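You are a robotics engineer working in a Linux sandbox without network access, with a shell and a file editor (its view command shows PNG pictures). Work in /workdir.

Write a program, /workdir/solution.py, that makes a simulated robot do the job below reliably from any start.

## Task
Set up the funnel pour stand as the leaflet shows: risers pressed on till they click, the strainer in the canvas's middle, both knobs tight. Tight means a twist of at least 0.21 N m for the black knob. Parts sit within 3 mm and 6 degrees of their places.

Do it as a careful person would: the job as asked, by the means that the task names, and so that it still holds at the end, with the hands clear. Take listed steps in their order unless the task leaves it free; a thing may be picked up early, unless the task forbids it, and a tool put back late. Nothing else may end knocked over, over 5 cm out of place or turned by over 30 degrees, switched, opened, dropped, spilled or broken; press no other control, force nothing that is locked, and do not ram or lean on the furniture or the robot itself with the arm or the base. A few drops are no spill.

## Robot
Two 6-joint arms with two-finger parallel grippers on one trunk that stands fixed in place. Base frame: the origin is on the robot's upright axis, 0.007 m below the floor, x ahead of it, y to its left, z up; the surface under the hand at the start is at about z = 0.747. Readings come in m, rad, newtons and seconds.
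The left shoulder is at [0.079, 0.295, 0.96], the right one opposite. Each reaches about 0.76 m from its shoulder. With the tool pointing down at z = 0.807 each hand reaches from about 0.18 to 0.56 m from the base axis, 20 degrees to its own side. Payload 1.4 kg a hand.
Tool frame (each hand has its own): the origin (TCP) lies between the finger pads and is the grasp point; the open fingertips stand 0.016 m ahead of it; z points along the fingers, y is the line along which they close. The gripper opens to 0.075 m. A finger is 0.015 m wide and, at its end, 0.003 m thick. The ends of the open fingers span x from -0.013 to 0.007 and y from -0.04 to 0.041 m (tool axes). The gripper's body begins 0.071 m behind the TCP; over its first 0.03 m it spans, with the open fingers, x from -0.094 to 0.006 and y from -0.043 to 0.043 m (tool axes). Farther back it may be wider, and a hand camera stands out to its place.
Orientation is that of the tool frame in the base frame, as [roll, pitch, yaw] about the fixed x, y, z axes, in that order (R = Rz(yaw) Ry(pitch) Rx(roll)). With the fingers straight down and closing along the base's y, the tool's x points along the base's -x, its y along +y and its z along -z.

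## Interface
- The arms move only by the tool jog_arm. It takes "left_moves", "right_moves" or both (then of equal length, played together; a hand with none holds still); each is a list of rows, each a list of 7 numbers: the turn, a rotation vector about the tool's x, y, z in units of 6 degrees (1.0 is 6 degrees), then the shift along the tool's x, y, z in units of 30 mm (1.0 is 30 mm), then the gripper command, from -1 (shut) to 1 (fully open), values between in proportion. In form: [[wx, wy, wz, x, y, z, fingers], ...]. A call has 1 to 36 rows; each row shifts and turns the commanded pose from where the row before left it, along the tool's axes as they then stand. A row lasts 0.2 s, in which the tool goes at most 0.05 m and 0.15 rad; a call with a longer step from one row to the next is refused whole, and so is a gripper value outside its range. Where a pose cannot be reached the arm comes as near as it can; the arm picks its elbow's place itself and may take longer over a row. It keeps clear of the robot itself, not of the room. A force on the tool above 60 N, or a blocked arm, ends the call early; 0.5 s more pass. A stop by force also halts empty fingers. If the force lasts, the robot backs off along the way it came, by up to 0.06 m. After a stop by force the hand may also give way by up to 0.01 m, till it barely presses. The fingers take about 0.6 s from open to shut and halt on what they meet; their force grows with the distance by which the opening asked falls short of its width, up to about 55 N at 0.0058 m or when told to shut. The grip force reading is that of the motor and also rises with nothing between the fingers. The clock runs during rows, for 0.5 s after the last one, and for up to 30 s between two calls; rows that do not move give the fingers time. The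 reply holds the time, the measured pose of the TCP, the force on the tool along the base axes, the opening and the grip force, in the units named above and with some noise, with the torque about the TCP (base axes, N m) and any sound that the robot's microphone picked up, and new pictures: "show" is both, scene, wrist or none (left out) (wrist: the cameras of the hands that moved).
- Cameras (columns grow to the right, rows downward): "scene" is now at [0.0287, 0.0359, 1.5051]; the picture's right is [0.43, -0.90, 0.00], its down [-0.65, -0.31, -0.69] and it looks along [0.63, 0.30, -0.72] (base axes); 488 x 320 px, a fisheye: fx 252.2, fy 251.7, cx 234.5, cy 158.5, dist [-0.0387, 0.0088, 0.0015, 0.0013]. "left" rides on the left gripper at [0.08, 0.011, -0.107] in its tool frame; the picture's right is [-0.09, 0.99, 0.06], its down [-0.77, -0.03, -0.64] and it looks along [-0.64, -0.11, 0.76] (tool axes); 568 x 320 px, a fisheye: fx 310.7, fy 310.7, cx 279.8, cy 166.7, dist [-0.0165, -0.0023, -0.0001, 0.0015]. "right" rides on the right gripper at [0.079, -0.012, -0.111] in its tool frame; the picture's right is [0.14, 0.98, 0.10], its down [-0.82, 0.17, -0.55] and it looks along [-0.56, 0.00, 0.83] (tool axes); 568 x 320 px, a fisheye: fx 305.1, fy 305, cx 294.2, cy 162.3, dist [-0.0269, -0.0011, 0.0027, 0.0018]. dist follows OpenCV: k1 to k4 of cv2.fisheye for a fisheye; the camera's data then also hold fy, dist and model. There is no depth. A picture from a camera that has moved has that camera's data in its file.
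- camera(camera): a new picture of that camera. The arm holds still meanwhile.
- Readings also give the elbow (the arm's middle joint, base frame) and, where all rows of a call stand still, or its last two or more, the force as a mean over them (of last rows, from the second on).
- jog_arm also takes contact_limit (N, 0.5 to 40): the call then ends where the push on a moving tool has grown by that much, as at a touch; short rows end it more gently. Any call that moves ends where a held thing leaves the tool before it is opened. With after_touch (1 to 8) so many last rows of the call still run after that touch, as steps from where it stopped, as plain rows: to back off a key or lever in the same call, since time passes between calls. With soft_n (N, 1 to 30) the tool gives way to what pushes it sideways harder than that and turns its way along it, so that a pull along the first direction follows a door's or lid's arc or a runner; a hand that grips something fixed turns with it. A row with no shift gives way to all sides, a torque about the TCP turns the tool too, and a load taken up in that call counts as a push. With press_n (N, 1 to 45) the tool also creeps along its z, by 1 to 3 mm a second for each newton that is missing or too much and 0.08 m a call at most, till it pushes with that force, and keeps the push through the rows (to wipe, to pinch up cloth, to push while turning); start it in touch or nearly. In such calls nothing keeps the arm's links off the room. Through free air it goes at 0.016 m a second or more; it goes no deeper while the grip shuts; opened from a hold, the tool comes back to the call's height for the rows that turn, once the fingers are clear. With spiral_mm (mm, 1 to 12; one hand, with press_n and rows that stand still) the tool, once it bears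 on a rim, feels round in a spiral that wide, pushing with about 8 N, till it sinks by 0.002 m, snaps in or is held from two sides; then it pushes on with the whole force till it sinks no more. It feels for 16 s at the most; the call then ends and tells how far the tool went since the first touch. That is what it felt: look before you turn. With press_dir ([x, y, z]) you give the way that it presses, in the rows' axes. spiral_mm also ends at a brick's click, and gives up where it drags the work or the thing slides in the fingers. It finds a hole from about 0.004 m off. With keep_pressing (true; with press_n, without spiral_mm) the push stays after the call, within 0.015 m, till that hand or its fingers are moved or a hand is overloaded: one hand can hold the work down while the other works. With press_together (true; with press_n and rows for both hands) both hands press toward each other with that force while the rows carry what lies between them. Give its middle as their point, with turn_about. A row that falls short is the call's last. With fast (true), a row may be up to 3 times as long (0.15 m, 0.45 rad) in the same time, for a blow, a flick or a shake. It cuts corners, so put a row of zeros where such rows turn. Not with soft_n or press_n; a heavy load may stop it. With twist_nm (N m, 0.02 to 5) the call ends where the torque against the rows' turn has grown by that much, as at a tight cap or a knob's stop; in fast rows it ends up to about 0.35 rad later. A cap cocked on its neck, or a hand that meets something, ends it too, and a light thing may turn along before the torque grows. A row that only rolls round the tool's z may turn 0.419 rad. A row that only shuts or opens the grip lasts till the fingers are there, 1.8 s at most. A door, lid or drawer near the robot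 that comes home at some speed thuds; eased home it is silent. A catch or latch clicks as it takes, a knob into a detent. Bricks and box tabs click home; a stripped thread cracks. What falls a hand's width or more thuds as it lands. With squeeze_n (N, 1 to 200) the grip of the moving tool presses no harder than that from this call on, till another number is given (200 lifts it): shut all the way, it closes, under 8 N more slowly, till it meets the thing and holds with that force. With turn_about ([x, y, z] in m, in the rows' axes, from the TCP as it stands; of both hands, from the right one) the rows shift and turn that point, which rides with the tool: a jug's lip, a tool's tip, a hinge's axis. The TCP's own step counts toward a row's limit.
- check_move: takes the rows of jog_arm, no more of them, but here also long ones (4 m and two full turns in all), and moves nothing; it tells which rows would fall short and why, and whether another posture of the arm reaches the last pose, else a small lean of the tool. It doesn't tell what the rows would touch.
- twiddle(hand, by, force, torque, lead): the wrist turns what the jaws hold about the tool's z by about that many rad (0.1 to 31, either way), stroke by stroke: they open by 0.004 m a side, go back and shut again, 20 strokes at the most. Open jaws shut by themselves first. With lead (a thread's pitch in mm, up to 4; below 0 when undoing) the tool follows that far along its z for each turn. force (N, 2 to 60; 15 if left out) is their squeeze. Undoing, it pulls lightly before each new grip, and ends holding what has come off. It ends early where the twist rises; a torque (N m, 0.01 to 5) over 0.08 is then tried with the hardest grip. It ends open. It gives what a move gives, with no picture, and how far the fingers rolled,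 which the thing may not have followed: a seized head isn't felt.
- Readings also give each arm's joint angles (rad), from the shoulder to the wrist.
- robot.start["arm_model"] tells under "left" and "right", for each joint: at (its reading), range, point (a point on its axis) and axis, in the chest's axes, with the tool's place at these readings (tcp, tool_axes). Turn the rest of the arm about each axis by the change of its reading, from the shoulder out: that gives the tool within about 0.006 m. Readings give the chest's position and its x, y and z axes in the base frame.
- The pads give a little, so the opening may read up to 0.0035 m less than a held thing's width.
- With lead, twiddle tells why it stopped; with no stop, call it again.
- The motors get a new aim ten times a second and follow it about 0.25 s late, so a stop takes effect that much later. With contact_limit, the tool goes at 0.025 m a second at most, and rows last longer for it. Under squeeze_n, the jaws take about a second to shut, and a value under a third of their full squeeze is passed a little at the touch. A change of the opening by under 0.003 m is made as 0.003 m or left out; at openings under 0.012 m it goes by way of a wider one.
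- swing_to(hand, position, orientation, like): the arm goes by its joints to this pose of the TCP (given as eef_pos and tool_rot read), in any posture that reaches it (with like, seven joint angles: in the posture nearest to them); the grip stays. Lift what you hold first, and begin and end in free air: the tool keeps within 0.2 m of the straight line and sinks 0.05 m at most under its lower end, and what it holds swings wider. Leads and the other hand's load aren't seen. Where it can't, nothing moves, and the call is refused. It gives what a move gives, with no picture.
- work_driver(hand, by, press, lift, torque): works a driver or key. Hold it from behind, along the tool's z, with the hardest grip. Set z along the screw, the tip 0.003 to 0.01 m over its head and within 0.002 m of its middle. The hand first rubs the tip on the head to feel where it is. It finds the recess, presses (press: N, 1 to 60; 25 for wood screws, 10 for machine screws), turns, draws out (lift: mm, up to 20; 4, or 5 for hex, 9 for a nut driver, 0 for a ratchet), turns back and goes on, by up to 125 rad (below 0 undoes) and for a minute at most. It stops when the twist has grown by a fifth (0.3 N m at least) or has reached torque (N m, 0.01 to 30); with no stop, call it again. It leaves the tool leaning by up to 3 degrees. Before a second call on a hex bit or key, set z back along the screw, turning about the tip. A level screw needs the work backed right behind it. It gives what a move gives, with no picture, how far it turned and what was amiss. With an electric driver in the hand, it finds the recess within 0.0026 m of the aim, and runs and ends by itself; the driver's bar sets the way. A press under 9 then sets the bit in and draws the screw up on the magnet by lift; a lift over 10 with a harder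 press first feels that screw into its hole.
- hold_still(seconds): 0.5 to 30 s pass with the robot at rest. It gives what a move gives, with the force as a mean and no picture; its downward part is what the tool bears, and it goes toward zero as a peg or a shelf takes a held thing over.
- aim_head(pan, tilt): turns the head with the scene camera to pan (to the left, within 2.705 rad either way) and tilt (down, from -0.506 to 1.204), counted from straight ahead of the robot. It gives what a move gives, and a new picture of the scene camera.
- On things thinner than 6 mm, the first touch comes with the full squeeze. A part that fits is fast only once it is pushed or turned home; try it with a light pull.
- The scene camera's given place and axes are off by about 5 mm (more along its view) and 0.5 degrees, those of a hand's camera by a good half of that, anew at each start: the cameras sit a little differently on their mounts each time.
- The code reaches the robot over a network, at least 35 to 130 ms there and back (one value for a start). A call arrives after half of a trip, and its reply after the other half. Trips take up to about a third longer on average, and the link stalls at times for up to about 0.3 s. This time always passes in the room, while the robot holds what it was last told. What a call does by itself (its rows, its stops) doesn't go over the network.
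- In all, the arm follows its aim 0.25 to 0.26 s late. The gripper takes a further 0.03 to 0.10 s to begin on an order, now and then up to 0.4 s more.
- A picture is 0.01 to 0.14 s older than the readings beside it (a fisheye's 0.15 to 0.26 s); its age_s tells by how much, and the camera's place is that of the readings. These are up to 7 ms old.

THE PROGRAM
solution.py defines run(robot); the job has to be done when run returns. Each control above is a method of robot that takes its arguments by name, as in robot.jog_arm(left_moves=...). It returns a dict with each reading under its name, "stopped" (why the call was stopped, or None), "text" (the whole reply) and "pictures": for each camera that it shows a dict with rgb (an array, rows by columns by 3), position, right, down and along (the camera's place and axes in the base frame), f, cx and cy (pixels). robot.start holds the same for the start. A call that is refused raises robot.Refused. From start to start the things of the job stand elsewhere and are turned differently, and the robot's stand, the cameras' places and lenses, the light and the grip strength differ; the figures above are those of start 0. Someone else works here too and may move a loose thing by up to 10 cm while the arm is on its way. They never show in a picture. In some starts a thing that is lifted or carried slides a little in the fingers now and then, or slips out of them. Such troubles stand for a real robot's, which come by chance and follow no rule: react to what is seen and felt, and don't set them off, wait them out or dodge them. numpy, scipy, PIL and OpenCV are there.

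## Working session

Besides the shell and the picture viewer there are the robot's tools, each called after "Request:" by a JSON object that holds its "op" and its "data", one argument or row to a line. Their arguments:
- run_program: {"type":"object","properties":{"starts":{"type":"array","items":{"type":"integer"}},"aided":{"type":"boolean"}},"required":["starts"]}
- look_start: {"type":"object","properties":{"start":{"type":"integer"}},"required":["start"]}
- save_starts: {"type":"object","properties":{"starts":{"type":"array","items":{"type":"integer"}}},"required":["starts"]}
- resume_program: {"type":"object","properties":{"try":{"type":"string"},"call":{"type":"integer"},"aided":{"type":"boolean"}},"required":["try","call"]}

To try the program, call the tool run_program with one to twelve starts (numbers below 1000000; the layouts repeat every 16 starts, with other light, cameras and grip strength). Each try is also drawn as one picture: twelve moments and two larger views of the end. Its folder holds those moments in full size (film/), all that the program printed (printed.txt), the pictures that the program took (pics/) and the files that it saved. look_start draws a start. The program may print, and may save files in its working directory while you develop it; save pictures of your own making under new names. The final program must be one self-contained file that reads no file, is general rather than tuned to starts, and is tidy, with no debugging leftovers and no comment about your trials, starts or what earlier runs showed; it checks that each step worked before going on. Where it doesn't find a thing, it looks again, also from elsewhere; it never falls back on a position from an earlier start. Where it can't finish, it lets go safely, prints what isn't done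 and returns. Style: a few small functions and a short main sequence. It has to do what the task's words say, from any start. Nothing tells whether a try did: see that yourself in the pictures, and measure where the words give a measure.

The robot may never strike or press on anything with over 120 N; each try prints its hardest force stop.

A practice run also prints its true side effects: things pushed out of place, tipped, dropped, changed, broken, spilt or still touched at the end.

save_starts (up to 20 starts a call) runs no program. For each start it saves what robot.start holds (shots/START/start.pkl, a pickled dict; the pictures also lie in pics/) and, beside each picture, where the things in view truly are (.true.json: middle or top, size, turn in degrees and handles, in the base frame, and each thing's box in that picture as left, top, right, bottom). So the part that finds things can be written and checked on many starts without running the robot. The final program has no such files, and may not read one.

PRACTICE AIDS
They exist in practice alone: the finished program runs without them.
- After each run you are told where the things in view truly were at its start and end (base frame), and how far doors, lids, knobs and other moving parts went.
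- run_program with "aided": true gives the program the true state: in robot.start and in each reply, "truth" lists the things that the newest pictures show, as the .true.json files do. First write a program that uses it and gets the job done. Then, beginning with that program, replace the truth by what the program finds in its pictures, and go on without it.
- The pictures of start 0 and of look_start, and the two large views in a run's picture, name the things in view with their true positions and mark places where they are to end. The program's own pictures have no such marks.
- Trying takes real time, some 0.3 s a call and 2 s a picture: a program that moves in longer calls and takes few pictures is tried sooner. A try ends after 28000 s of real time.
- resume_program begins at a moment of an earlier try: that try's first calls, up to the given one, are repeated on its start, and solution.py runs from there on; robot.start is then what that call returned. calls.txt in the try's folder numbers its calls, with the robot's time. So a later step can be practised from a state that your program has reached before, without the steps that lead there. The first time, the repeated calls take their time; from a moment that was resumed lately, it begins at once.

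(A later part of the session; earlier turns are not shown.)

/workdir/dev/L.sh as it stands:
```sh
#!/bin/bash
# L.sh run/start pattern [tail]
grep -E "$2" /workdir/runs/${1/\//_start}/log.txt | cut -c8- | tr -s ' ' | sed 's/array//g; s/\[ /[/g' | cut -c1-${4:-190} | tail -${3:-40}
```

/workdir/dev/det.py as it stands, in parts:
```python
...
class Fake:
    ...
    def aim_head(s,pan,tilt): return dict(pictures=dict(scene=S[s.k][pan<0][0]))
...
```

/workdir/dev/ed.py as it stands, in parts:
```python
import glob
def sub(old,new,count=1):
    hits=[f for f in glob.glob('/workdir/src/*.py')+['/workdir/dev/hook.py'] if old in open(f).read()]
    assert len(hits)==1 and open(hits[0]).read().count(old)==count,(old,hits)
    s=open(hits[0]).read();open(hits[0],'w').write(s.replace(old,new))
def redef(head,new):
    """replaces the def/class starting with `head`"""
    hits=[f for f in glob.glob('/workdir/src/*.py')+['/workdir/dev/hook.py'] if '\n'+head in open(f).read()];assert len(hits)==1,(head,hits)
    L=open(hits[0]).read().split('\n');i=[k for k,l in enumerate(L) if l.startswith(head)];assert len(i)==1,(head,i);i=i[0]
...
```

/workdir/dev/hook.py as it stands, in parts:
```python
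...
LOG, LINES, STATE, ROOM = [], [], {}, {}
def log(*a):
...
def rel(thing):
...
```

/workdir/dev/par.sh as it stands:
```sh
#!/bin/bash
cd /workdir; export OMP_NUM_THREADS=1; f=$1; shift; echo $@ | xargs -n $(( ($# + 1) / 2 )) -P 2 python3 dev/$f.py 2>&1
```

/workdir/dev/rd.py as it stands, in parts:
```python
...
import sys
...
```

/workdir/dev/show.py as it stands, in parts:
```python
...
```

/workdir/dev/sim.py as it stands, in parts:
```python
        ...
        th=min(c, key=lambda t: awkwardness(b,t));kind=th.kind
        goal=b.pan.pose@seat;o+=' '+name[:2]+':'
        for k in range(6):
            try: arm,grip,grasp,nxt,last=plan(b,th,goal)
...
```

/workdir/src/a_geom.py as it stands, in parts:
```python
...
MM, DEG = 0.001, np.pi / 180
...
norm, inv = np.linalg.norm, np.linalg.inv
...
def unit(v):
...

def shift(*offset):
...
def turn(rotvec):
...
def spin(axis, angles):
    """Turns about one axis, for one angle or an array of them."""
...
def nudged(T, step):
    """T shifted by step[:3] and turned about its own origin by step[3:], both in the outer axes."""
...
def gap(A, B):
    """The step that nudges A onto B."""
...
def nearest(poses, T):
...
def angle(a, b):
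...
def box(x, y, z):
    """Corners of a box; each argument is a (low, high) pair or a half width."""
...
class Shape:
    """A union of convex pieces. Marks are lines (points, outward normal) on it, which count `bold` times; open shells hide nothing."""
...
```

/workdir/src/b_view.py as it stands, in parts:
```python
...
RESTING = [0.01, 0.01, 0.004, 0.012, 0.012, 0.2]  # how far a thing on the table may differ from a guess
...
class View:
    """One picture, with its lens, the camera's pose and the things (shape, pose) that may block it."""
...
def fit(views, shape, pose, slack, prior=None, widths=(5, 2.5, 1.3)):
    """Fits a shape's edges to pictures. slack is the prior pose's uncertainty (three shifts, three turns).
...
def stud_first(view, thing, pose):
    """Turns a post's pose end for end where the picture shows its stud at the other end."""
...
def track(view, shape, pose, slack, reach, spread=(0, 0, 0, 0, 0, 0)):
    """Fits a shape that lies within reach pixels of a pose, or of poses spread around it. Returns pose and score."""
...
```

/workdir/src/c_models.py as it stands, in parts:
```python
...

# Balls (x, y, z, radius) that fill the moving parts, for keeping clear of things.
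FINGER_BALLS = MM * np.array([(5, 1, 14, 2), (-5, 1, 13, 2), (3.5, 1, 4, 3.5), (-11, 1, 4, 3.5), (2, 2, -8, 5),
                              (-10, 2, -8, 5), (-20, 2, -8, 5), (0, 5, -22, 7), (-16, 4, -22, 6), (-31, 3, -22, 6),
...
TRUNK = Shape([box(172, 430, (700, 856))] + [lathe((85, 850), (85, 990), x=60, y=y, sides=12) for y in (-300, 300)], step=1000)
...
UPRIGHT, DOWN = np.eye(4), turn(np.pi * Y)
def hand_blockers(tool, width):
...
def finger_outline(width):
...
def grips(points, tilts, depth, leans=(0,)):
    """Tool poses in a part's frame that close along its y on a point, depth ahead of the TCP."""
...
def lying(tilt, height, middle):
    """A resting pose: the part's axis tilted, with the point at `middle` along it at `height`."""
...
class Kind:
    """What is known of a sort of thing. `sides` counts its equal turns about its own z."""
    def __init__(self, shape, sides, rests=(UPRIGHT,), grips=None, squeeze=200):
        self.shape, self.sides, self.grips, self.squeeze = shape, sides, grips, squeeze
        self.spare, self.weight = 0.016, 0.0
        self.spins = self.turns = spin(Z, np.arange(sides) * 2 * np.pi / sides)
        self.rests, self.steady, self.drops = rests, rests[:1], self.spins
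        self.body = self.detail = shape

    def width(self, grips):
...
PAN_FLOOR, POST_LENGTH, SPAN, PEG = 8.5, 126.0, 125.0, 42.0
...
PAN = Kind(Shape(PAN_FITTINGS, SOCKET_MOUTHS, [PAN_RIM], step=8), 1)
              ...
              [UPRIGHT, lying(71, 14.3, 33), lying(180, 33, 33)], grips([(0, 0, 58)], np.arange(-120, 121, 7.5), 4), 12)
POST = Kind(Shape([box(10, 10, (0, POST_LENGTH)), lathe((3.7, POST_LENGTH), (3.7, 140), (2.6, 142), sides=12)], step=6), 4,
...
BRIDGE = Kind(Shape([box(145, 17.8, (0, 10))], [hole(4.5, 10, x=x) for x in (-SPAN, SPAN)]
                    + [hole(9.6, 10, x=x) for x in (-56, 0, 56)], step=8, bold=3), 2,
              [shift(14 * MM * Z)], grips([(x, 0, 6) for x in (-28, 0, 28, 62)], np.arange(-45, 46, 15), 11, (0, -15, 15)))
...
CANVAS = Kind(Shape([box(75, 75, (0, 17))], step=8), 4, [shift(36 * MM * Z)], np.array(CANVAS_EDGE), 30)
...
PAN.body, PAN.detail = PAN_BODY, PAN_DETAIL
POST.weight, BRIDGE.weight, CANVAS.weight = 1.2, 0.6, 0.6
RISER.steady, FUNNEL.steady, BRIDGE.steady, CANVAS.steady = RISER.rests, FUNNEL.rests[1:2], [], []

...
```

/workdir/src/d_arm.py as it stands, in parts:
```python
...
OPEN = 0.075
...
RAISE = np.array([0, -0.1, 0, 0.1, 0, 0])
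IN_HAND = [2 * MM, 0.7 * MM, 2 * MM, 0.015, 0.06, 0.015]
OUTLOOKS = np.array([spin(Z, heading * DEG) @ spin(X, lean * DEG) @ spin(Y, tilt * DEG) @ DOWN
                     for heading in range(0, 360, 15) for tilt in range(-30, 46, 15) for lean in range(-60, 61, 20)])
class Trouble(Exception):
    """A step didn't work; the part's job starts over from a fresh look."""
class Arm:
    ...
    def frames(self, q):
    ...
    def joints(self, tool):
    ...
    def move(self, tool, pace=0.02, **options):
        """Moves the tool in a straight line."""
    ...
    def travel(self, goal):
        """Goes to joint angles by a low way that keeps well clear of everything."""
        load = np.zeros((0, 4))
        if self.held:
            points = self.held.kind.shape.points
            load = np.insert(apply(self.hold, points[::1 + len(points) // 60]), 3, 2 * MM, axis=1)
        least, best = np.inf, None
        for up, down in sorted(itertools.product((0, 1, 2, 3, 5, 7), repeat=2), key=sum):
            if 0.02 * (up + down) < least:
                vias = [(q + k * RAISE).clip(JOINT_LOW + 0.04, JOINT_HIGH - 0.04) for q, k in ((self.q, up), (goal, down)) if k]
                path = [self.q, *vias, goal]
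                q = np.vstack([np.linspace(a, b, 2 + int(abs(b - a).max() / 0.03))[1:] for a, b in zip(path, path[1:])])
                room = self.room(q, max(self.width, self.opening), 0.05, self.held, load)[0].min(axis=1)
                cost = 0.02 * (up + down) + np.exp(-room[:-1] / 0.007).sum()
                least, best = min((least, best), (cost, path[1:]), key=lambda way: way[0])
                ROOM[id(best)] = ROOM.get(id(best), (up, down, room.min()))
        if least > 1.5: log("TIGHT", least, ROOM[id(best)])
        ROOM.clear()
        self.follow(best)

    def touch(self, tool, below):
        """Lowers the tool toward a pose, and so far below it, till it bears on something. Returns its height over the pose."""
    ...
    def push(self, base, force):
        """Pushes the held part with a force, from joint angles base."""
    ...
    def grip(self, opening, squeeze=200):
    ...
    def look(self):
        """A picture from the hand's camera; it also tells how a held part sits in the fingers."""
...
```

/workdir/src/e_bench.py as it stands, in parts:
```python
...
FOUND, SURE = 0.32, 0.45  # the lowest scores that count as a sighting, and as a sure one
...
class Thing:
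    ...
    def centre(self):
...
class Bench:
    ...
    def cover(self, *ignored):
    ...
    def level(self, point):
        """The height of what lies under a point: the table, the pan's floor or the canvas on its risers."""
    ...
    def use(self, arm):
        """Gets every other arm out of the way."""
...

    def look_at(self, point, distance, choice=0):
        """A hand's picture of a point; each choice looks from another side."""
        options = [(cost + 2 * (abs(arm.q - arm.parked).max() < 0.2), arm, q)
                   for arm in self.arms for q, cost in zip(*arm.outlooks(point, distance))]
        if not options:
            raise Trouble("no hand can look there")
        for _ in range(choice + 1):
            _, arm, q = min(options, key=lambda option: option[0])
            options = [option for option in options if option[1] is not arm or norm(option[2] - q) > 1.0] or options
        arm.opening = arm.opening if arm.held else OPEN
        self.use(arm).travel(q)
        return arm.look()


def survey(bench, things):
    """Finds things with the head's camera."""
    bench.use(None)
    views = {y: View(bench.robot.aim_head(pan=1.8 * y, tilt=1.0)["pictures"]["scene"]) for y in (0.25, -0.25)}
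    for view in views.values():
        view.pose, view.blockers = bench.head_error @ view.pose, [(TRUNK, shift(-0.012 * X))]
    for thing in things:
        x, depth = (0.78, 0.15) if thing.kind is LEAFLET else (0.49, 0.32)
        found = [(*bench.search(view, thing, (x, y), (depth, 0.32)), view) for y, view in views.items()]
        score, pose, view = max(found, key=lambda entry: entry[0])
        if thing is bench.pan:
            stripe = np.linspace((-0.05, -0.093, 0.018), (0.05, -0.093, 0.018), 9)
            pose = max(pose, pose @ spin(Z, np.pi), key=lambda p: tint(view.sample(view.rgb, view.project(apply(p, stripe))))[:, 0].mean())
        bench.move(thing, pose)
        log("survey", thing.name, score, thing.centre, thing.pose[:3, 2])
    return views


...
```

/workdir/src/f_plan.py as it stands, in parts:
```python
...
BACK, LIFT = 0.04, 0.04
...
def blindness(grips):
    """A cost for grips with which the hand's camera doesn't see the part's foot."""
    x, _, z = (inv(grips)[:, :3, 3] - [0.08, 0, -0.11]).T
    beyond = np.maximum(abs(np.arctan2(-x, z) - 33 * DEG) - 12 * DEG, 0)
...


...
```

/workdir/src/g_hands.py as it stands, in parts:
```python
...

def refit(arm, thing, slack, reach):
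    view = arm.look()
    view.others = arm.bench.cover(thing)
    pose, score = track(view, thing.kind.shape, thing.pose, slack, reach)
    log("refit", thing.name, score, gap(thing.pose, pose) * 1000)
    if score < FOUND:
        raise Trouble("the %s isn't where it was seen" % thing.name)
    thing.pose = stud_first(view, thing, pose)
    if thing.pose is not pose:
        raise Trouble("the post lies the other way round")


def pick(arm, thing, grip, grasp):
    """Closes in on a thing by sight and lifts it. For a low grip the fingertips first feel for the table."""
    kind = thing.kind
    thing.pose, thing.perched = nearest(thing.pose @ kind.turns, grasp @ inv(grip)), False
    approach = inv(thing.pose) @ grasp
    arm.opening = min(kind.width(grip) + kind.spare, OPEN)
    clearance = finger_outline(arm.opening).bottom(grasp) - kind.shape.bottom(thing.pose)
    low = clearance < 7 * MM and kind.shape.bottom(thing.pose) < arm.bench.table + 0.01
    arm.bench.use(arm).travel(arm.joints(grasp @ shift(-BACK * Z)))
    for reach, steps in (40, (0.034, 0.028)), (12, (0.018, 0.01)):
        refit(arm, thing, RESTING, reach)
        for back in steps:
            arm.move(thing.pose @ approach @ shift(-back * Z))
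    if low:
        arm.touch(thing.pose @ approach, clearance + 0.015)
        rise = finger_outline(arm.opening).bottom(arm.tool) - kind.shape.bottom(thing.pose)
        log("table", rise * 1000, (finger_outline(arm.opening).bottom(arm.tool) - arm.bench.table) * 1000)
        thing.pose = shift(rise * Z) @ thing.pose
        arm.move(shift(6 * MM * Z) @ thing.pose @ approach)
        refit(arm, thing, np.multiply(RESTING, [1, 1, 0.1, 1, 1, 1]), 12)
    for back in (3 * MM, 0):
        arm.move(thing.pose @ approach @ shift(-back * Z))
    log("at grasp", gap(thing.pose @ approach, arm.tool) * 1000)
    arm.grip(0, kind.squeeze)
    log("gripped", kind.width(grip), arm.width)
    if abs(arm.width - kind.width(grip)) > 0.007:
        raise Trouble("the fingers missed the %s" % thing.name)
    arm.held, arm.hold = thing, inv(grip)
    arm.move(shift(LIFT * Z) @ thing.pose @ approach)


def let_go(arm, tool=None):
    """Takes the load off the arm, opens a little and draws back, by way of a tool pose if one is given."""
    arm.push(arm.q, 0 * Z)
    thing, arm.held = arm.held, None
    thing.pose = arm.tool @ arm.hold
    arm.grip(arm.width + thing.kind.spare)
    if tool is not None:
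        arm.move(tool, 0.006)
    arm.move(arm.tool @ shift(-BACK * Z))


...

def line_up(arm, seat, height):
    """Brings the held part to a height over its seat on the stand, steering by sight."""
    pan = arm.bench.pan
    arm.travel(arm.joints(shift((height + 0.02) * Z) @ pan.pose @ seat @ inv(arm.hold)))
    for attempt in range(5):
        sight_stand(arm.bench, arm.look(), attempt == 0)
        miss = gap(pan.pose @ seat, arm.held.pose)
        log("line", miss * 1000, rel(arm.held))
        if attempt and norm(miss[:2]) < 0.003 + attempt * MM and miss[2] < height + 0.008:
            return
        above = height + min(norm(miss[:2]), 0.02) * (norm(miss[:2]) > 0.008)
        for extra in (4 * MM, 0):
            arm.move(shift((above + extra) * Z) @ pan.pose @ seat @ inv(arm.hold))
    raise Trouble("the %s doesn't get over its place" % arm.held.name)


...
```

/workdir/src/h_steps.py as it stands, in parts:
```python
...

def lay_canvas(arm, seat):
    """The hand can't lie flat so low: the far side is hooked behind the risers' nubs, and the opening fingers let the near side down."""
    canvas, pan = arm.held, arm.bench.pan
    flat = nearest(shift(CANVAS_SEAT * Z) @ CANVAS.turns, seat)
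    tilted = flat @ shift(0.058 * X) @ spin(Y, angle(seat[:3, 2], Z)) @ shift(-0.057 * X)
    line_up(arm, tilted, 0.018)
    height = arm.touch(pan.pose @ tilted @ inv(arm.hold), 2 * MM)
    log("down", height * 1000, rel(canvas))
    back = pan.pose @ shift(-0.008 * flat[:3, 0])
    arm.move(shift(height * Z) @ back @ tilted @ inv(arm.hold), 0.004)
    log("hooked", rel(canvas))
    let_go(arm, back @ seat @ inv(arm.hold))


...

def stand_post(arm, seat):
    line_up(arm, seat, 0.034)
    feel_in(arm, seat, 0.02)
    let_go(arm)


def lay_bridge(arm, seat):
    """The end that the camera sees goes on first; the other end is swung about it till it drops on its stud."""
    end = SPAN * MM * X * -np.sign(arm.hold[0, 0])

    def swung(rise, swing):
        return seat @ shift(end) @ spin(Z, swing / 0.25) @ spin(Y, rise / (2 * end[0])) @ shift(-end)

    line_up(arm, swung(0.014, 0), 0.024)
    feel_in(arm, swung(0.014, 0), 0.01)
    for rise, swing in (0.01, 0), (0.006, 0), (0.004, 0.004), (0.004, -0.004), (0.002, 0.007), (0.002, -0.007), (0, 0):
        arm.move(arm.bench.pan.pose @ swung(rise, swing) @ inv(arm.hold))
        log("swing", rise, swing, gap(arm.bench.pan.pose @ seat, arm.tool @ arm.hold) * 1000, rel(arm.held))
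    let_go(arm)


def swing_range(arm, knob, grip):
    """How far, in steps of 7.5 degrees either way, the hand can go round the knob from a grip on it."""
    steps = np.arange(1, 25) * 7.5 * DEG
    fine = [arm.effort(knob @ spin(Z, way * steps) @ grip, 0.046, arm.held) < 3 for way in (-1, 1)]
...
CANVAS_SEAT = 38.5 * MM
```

```bash
cd /workdir && dev/L.sh 026/14 "plan canvas|line |down|hooked|check|>|TIGHT" 30 170 | head -9; dev/L.sh 027/0 "table|refit|>" 5 170; echo == 4; dev/L.sh 027/4 "table|grasp|line |felt|anchor|hold |>" 30 170 | head -13; echo == 8; dev/L.sh 027/8 "table|grasp|line |felt|anchor|hold |check|>" 14 170
```

```text
#372 plan canvas take [12.07 11.05] put [11.92 12.12] total 23.496 spot 0 arm 1 grip 14 11.374 [0.89 -0.15 -0.43] [0.88 -0.2 -0.43] [0.41 0.05 0.8 ]
#374 TIGHT 1.611 (0, 1, np.float64(0.010808395516253249))
#386 plan canvas take [inf 0.] put [11.92 12.12] total 13.898 spot 0 arm 1 grip 30 0.000 [0.74 -0.16 -0.65] [0.89 -0.14 -0.44] [0.41 0.04 0.79]
#388 line [-6.47 -3.08 33.91 49.98 16.91 11.33] TRUE [-21.3 -5.3 95.5] tilt 27 yaw -3
#391 line [1.9 1.62 18.46 -2.66 -4.36 -8.21] TRUE [-15.8 -11.1 80.5] tilt 25 yaw -4
#398 down 0.608 TRUE [-17.5 -12.6 62.5] tilt 24 yaw -4
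#399 hooked TRUE [-17.5 -4.4 66.5] tilt 24 yaw -3
#403 TIGHT 3.398 (0, 0, np.float64(-0.017737893091287364))
#405 check canvas 0.057 [-0.16 0.05 0.04] 0.254 [-11.57 -20.8 0.67 -0.66 1.19 11.65] TRUE [-35.7 -30.5 37.5] tilt 13 yaw -14
#55 refit post 0.416 [2.26 9.69 -2.52 14.58 4.18 -2.16]
#58 refit post 0.480 [-1.95 1.85 0.54 14.86 -11.39 8.8 ]
#63 table 7.024 1.387
#65 refit post 0.308 [-1.29 -5.64 -0.18 8.88 14.81 -0.38]
#65 line 1316, in run / line 1361, in main / line 1157, in bring / line 1077, in pick / line 1052, in refit <run_path>.Trouble: the post isn't where it was seen
== 4
#67 table 14.189 1.766
#71 at grasp [2.21 -1.33 3.01 -2.23 -10.33 0.77]
#74 hold 0.521 [-3.83 -0.86 5.88 8.95 107.35 3.34]
#76 hold 0.648 [1.23 0.1 0.72 0.6 -52.55 -1.17]
#76 anchor 0.544 [-0.34 4.81 -0.23 -1.67 2.21 1.32]
#76 line [3.54 -2.95 56.5 -4. -67.89 2.1 ] TRUE [125. 7.3 63. ] tilt 9 yaw 89
#79 hold 0.650 [0.26 -0.01 0.68 -0.86 -19.15 -1.15]
#79 anchor 0.560 [2.28 -3.58 -0.91 1.7 1.42 -7.5 ]
#79 line [3.38 2.56 40.95 -17.08 -35.82 12.6 ] TRUE [128.8 1.7 48. ] tilt 6 yaw 90
#82 hold 0.616 [0.07 0.07 0.26 -0.46 -4.28 0.11]
#82 anchor 0.558 [0.65 0. 0.16 -0.29 -0.61 -0.13]
#82 line [2.27 -0.75 37.02 -2.21 -7.05 -4.23] TRUE [125. -0.8 44. ] tilt 4 yaw 88
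#89 felt [0.24 0.03 24.95 7.1 -2.86 -2.28] TRUE [125.8 1.3 33. ] tilt 3 yaw 89
== 8
#65 table 2.966 8.186
#69 at grasp [2.26 3.04 6.92 16.72 -10.09 -1.25]
#72 hold 0.397 [1.62 0.16 -0.71 -5.54 -53.02 1.93]
#74 hold 0.455 [-0.83 -0.03 -0.29 -2.16 -7.8 6.45]
#74 anchor 0.608 [-3.28 -0.34 -1.93 0.1 2.2 2.82]
#74 line [5.76 -4.92 62.52 -20.32 -14.56 -10.92] TRUE [124.2 3.7 75. ] tilt 4 yaw -1
#77 hold 0.468 [-1.04 -0.17 -0.74 -2.41 -10.86 3.58]
#77 anchor 0.598 [0.09 0.04 1.13 -1.71 0.96 -0.4 ]
#77 line [-1.94 -0.76 28.53 -4.24 6.8 -2.33] TRUE [121. -2.2 42. ] tilt 6 yaw 0
#83 felt [0.96 3.73 20.09 23.11 0.35 -7.92] TRUE [118. -1.1 34. ] tilt 7 yaw -1
#88 anchor 0.626 [1.89 -0.88 -1.7 -1.18 1.27 2.62]
#88 check post 0.202 [0.01 -0.08 0. ] 0.289 [0.13 2.2 -0.02 -1.67 -0.58 1.88] TRUE [188.2 -55.6 -49. ] tilt 103 yaw -180
#93 line 1316, in run / line 1361, in main / line 1157, in bring / line 1068, in pick / line 1055, in refit <run_path>.Trouble: the post lies the other way round
```

```bash
cd /workdir && python3 dev/show.py 2 1.1 0 027/0:65 027/4:82 027/8:58,77; python3 dev/rd.py 026/14 left 399 404 canvas | sed 's/M .* w/w/'
```

```text
399 jog_a t760.3 [408.8  33.1 845.5] F [ 4.1 -0.7 -6.1] w 0.0165 29.3 (array([458.,  13., 809.]), 73.0, 24)
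400 jog_a t761.3 [409.7  34.9 844.8] F [-0.7 -1.2 -0.7] w 0.0165 29.6 (array([458.,  13., 809.]), 73.0, 24)
401 jog_a t762.5 [409.3  34.4 844.8] F [ 0.3 -1.   0. ] w 0.0748 0.1
402 jog_a t765.3 [408.4  33.8 806.8] F [-2.6  0.3  5.6] w 0.0748 0.0 (array([479., -11., 780.]), 62.0, 13)
403 jog_a t767.1 [373.2  41.2 822.1] F [ 1.9 -0.4 -5.9] w 0.0748 0.1
404 jog_a t771.4 [458.2  45.7 907.9] F [-10.6   1.2  -0.8] w 0.0748 0.1
```

View /tmp/m.png

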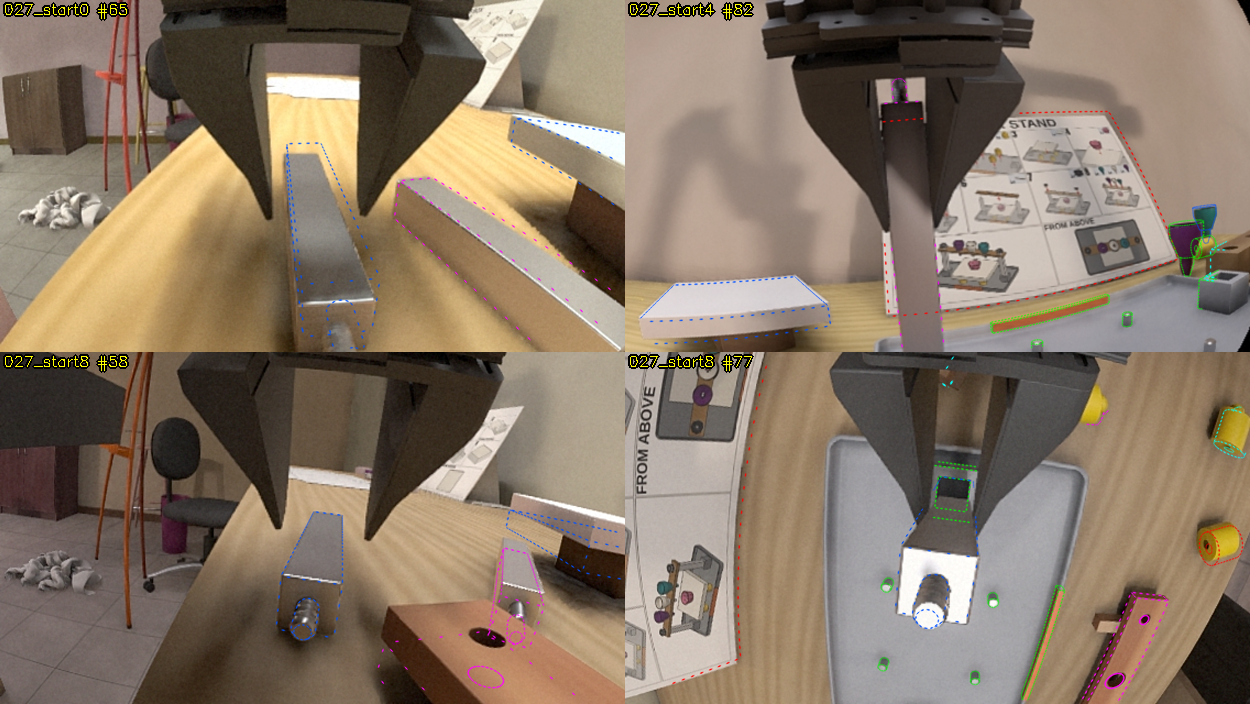

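```bash
cd /workdir && python3 dev/rd.py 027/8 left 61 70 | sed 's/M .* w/w/'; cat > /tmp/e.py <<'EOF'
exec(open('/workdir/dev/ed.py').read())
sub("POST = Kind(Shape([box(10, 10, (0, POST_LENGTH))","POST = Kind(Shape([box(9.6, 9.6, (0, POST_LENGTH))")
sub("[lying(90, 10, 71)], grips([(0, 0, 70), (0, 0, 100)], np.arange(-127.5, 128, 7.5), 11))","[lying(90, 10, 71)], grips([(0, 0, 65), (0, 0, 90), (0, 0, 112)], np.arange(-130, 131, 5), 10.5))")
sub("self.spare, self.weight = 0.016, 0.0\n","self.spare, self.weight = 0.016, 0.0\n        self.play = np.array([2 * MM, 0.7 * MM, 2 * MM, 0.015, 0.06, 0.015])\n")
sub("POST.weight, BRIDGE.weight, CANVAS.weight = 1.2, 0.6, 0.6","POST.weight, BRIDGE.weight, CANVAS.weight = 1.2, 0.6, 0.6\nPOST.play *= [0.4, 0.5, 0.4, 0.5, 0.1, 0.5]")
sub("IN_HAND = [2 * MM, 0.7 * MM, 2 * MM, 0.015, 0.06, 0.015]\n","")
sub('''        if self.held:
            view.pose, view.blockers = self.mount, hand_blockers(np.eye(4), self.width)
            hold, score = track(view, self.held.kind.shape, self.hold, IN_HAND, 20)
            if score < 0.5:
                hold, score = track(view, self.held.kind.shape, self.hold, IN_HAND, 20, (0, 0, 0.007, 0, 0.15, 0))
''','''        if self.held and self.held.kind is not CANVAS:
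            kind, view.pose, view.blockers = self.held.kind, self.mount, hand_blockers(np.eye(4), self.width)
            hold, score = track(view, kind.shape, self.hold, kind.play, 20)
            if score < 0.5:
                slid, better = track(view, kind.shape, self.hold, kind.play, 20, (0, 0, 0.007, 0, 0.15, 0))
                hold = slid if better > score + 0.08 else hold
''')
sub('''    beyond = np.maximum(abs(np.arctan2(-x, z) - 33 * DEG) - 12 * DEG, 0)
    return np.where(beyond < 15 * DEG, 50 * beyond ** 2, np.inf)''','''    beyond = np.maximum(abs(np.arctan2(-x, z) - 35 * DEG) - 15 * DEG, 0)
    return np.where(beyond < 9 * DEG, 50 * beyond ** 2, np.inf)''')
sub('''    def look_at(self, point''','''    def look_down(self, y):
        """The head's picture of the table around a line straight ahead, y to the left."""
        view = View(self.robot.aim_head(pan=1.8 * y, tilt=1.0)["pictures"]["scene"])
        view.pose, view.blockers = self.head_error @ view.pose, [(TRUNK, shift(-0.012 * X))]
        for arm in self.arms:
            view.blockers += hand_blockers(arm.tool, arm.width) + list(zip(LINKS, arm.frames(arm.q)))
        return view

    def look_at(self, point''')
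sub('''    views = {y: View(bench.robot.aim_head(pan=1.8 * y, tilt=1.0)["pictures"]["scene"]) for y in (0.25, -0.25)}
    for view in views.values():
        view.pose, view.blockers = bench.head_error @ view.pose, [(TRUNK, shift(-0.012 * X))]
''','''    views = {y: bench.look_down(y) for y in (0.25, -0.25)}
''')
sub('''
# Balls (x, y, z, radius)''','''LINKS = [Shape([box((-100, -20), 40, (-30, 270))], step=1000), Shape([box((-80, 36), 38, (-36, 110))], step=1000),
         Shape([box((-80, -8), 36, (-200, -80)), box((0, 100), 30, (-136, -95))], step=1000)]

# Balls (x, y, z, radius)''')
redef("def refit(",'''
def refit(arm, thing, reach):
    view = arm.look()
    view.others = arm.bench.cover(thing)
    pose, score = track(view, thing.kind.shape, thing.pose, RESTING, reach)
    log("refit", thing.name, score, gap(thing.pose, pose) * 1000)
    if score < FOUND:
        raise Trouble("the %s isn't where it was seen" % thing.name)
    thing.pose = stud_first(view, thing, pose)
    if thing.pose is not pose:
        raise Trouble("the post lies the other way round")
    return view


def feel_table(arm, thing, approach, view):
    """Touches the table beside a thing, and moves the thing's pose along the line of sight onto that level."""
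    shape = thing.kind.shape
    arm.touch(thing.pose @ approach, 0.02)
    rise = finger_outline(arm.opening).bottom(arm.tool) - shape.bottom(thing.pose)
    log("table", rise * 1000, (finger_outline(arm.opening).bottom(arm.tool) - arm.bench.table) * 1000)
    arm.move(shift(0.008 * Z) @ arm.tool)
    sight = view.pose[:3, 3] - thing.centre
    thing.pose = fit([view], shape, shift(rise * sight / sight[2]) @ thing.pose, np.multiply(RESTING, [1, 1, 0.1, 0.5, 0.5, 1]))[0]
''')
redef("def pick(",'''
def pick(arm, thing, grip, grasp):
    """Closes in on a thing by sight, grips it and lifts it."""
    kind, bottom = thing.kind, thing.kind.shape.bottom(thing.pose)
    thing.pose, thing.perched = nearest(thing.pose @ kind.turns, grasp @ inv(grip)), False
    approach, arm.opening = inv(thing.pose) @ grasp, min(kind.width(grip) + kind.spare, OPEN)
    arm.bench.use(arm).travel(arm.joints(grasp @ shift(-BACK * Z)))
    for reach, steps in (40, (0.034, 0.028)), (12, (0.018, 0.01)):
        view = refit(arm, thing, reach)
        for back in steps:
            arm.move(thing.pose @ approach @ shift(-back * Z))
    if finger_outline(arm.opening).bottom(grasp) < bottom + 7 * MM and bottom < arm.bench.table + 0.01:
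        feel_table(arm, thing, approach, view)
    for back in (3 * MM, 0):
        arm.move(thing.pose @ approach @ shift(-back * Z))
    miss = gap(UPRIGHT, inv(arm.tool) @ thing.pose @ approach)
    log("at grasp", miss * 1000)
    arm.grip(0, kind.squeeze)
    log("gripped", kind.width(grip), arm.width)
    if abs(arm.width - kind.width(grip)) > 0.007:
        raise Trouble("the fingers missed the %s" % thing.name)
    arm.held, arm.hold = thing, nudged(UPRIGHT, miss * [1, 0, 1, 0, 1, 0]) @ inv(grip)
    arm.move(shift(LIFT * Z) @ thing.pose @ approach)
''')
redef("def let_go(",'''
def let_go(arm):
    """Takes the load off the arm, opens a little and draws back."""
    arm.push(arm.q, 0 * Z)
    thing, arm.held = arm.held, None
    thing.pose = arm.tool @ arm.hold
    arm.grip(arm.width + thing.kind.spare)
    arm.move(arm.tool @ shift(-BACK * Z))
''')
sub('''def line_up(''','''def sight_canvas(arm):
    """The hand's camera sees a held canvas only edge on, so the head tells how it sits, by comparing it with the pan."""
    bench, canvas = arm.bench, arm.held
    view, canvas.pose = bench.look_down(canvas.centre[1]), arm.tool @ arm.hold
    view.others = bench.cover(bench.pan)
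    seen, first = track(view, PAN.shape, bench.pan.pose, [0.02, 0.02, 0.002, 0.003, 0.003, 0.03], 8)
    view.pose, view.others = inv(arm.tool) @ bench.pan.pose @ inv(seen) @ view.pose, []
    view.blockers = [(shape, inv(arm.tool) @ pose) for shape, pose in view.blockers]
    hold, score = track(view, CANVAS.shape, arm.hold, [0.01, 0.0002, 0.01, 0.002, 0.1, 0.002], 8)
    log("head", first, gap(bench.pan.pose, seen) * 1000, score, gap(arm.hold, hold) * 1000)
    LOG[-1].update(pose=arm.tool @ view.pose, tool=arm.tool, width=arm.width, things=[(t.name, t.pose) for t in bench.things], tag=None); LOG[-1]['k']['camera'] = 'scene'
    arm.hold, canvas.pose = hold, arm.tool @ hold


def line_up(''')
sub('''        miss = gap(pan.pose @ seat, arm.held.pose)
''','''        if arm.held.kind is CANVAS:
            sight_canvas(arm)
        miss = gap(pan.pose @ seat, arm.held.pose)
''')
redef("def lay_canvas(",'''
def lay_canvas(arm, seat):
    """The hand can't lie flat so low: the far side is hooked behind the risers' nubs, and the opening fingers let the near side down."""
    pan, flat, dip = arm.bench.pan, nearest(shift(CANVAS_SEAT * Z) @ CANVAS.turns, seat), spin(Y, angle(seat[:3, 2], Z))
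    tilted = flat @ shift(0.06 * X) @ dip @ shift(-0.057 * X)
    line_up(arm, tilted, 0.018)
    height = arm.touch(pan.pose @ tilted @ inv(arm.hold), 0)
    log("down", height * 1000, rel(arm.held))
    arm.grip(0, 5)
    arm.move(pan.pose @ flat @ shift(-0.064, 0, 0.034) @ dip @ shift(0.065, 0, -0.0085) @ inv(arm.hold), 0.005)
    log("hooked", rel(arm.held), arm.width)
    let_go(arm)
''')
redef("def stand_post(",'''
def stand_post(arm, seat):
    """Dips one corner of the leaning post into the socket, slides it into the socket's corner and rights it there."""
    pan = arm.bench.pan
    corners = sorted(box(1, 1, 0)[::2], key=lambda corner: -(arm.hold[:3, :3] @ corner)[2])
    for corner in corners:
        def foot(lean, slide, height):
            low = shift((0.01 + slide) * corner + height * Z) @ turn(lean * DEG * unit(np.cross(Z, corner)))
            return pan.pose @ seat @ low @ shift(-0.01 * corner) @ inv(arm.hold)

        line_up(arm, seat, 0.036)
        arm.move(foot(8, -0.003, 0.034))
        height = arm.touch(foot(8, -0.003, 0), -0.015)
        log("dipped", height * 1000, gap(pan.pose @ seat, arm.tool @ arm.hold) * 1000, rel(arm.held))
        for lean, slide, sink in (8, 0, 2), (8, 3, 3), (4, 3, 4), (0, 2, 6), (0, 0, 9):
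            arm.move(foot(lean, slide * MM, height - sink * MM), 0.004)
            log("slid", gap(pan.pose @ seat, arm.tool @ arm.hold) * 1000, rel(arm.held))
        height = arm.touch(foot(0, 0, 0), 0)
        log("felt", gap(pan.pose @ seat, arm.tool @ arm.hold) * 1000, rel(arm.held))
        if height < 0.01:
            return let_go(arm)
        arm.move(foot(0, 0, 0.04))
    raise Trouble("the post doesn't go in")
''')
EOF
python3 /tmp/e.py; cat > dev/sim1.py <<'EOF'
exec(open('/workdir/dev/sim.py').read().replace("        for k in range(6):","        for k in range(6*(name==os.environ['ONLY'])):").replace("o+=' '+name[:2]+':'","o+=' '*(name==os.environ['ONLY'])"))
EOF
ONLY=post dev/par.sh sim1 $(seq 0 15) | sort -n | tr '\n' ';'
```

```text
61 jog_a t177.2 [ 162.3  540.  1000.9] F [4.2 4.9 2.3] w 0.075 0.0
62 jog_a t178.6 [ 162.3  540.  1000.9] F [3.8 4.5 3. ] w 0.075 0.0
63 jog_a t180.0 [ 162.3  540.  1000.9] F [3.2 5.  3. ] w 0.075 0.2
64 jog_a t181.3 [ 162.3  540.  1000.9] F [3.6 5.3 3.3] w 0.075 0.0
65 jog_a t182.7 [ 162.3  540.  1000.9] F [3.8 5.2 2.4] w 0.075 0.1
66 jog_a t184.5 [ 162.3  540.  1000.9] F [4.1 4.9 2.7] w 0.075 0.1
68 jog_a t185.9 [ 162.3  540.  1000.9] F [4.1 6.2 2.8] w 0.075 0.1
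69 jog_a t187.5 [ 162.3  540.  1000.9] F [3.8 4.7 3.2] w 0.075 0.2
70 jog_a t188.4 [ 162.3  540.  1000.9] F [4.1 6.3 3.1] w 0.075 0.1
0: L2/50 L9L3/40 0s;1: L8R2/60 L16L2/60 0s;2: FAIL[0.4 0.2] FAIL[0.54 0.31] 0s;3: R6/45 L2/65 0s;4: L2/45 L8R2/60 1s;5: R3/50 L9L2/70 1s;6: FAIL[0.26 0.43] L3/60 0s;7: FAIL[0.42 0.2 ] L10R4/55 0s;8: R3/45 L4/50 0s;9: FAIL[0.46 0.3 ] L9L3/45 1s;10: FAIL[0.29 0.3 ] L2/60 0s;11: L15R7/55 L2/65 0s;12: R2/50 L6/70 0s;13: L2/65 R6/55 0s;14: R9L3/50 L4/50 0s;15: L10L4/50 L8L2/50 1s;
```

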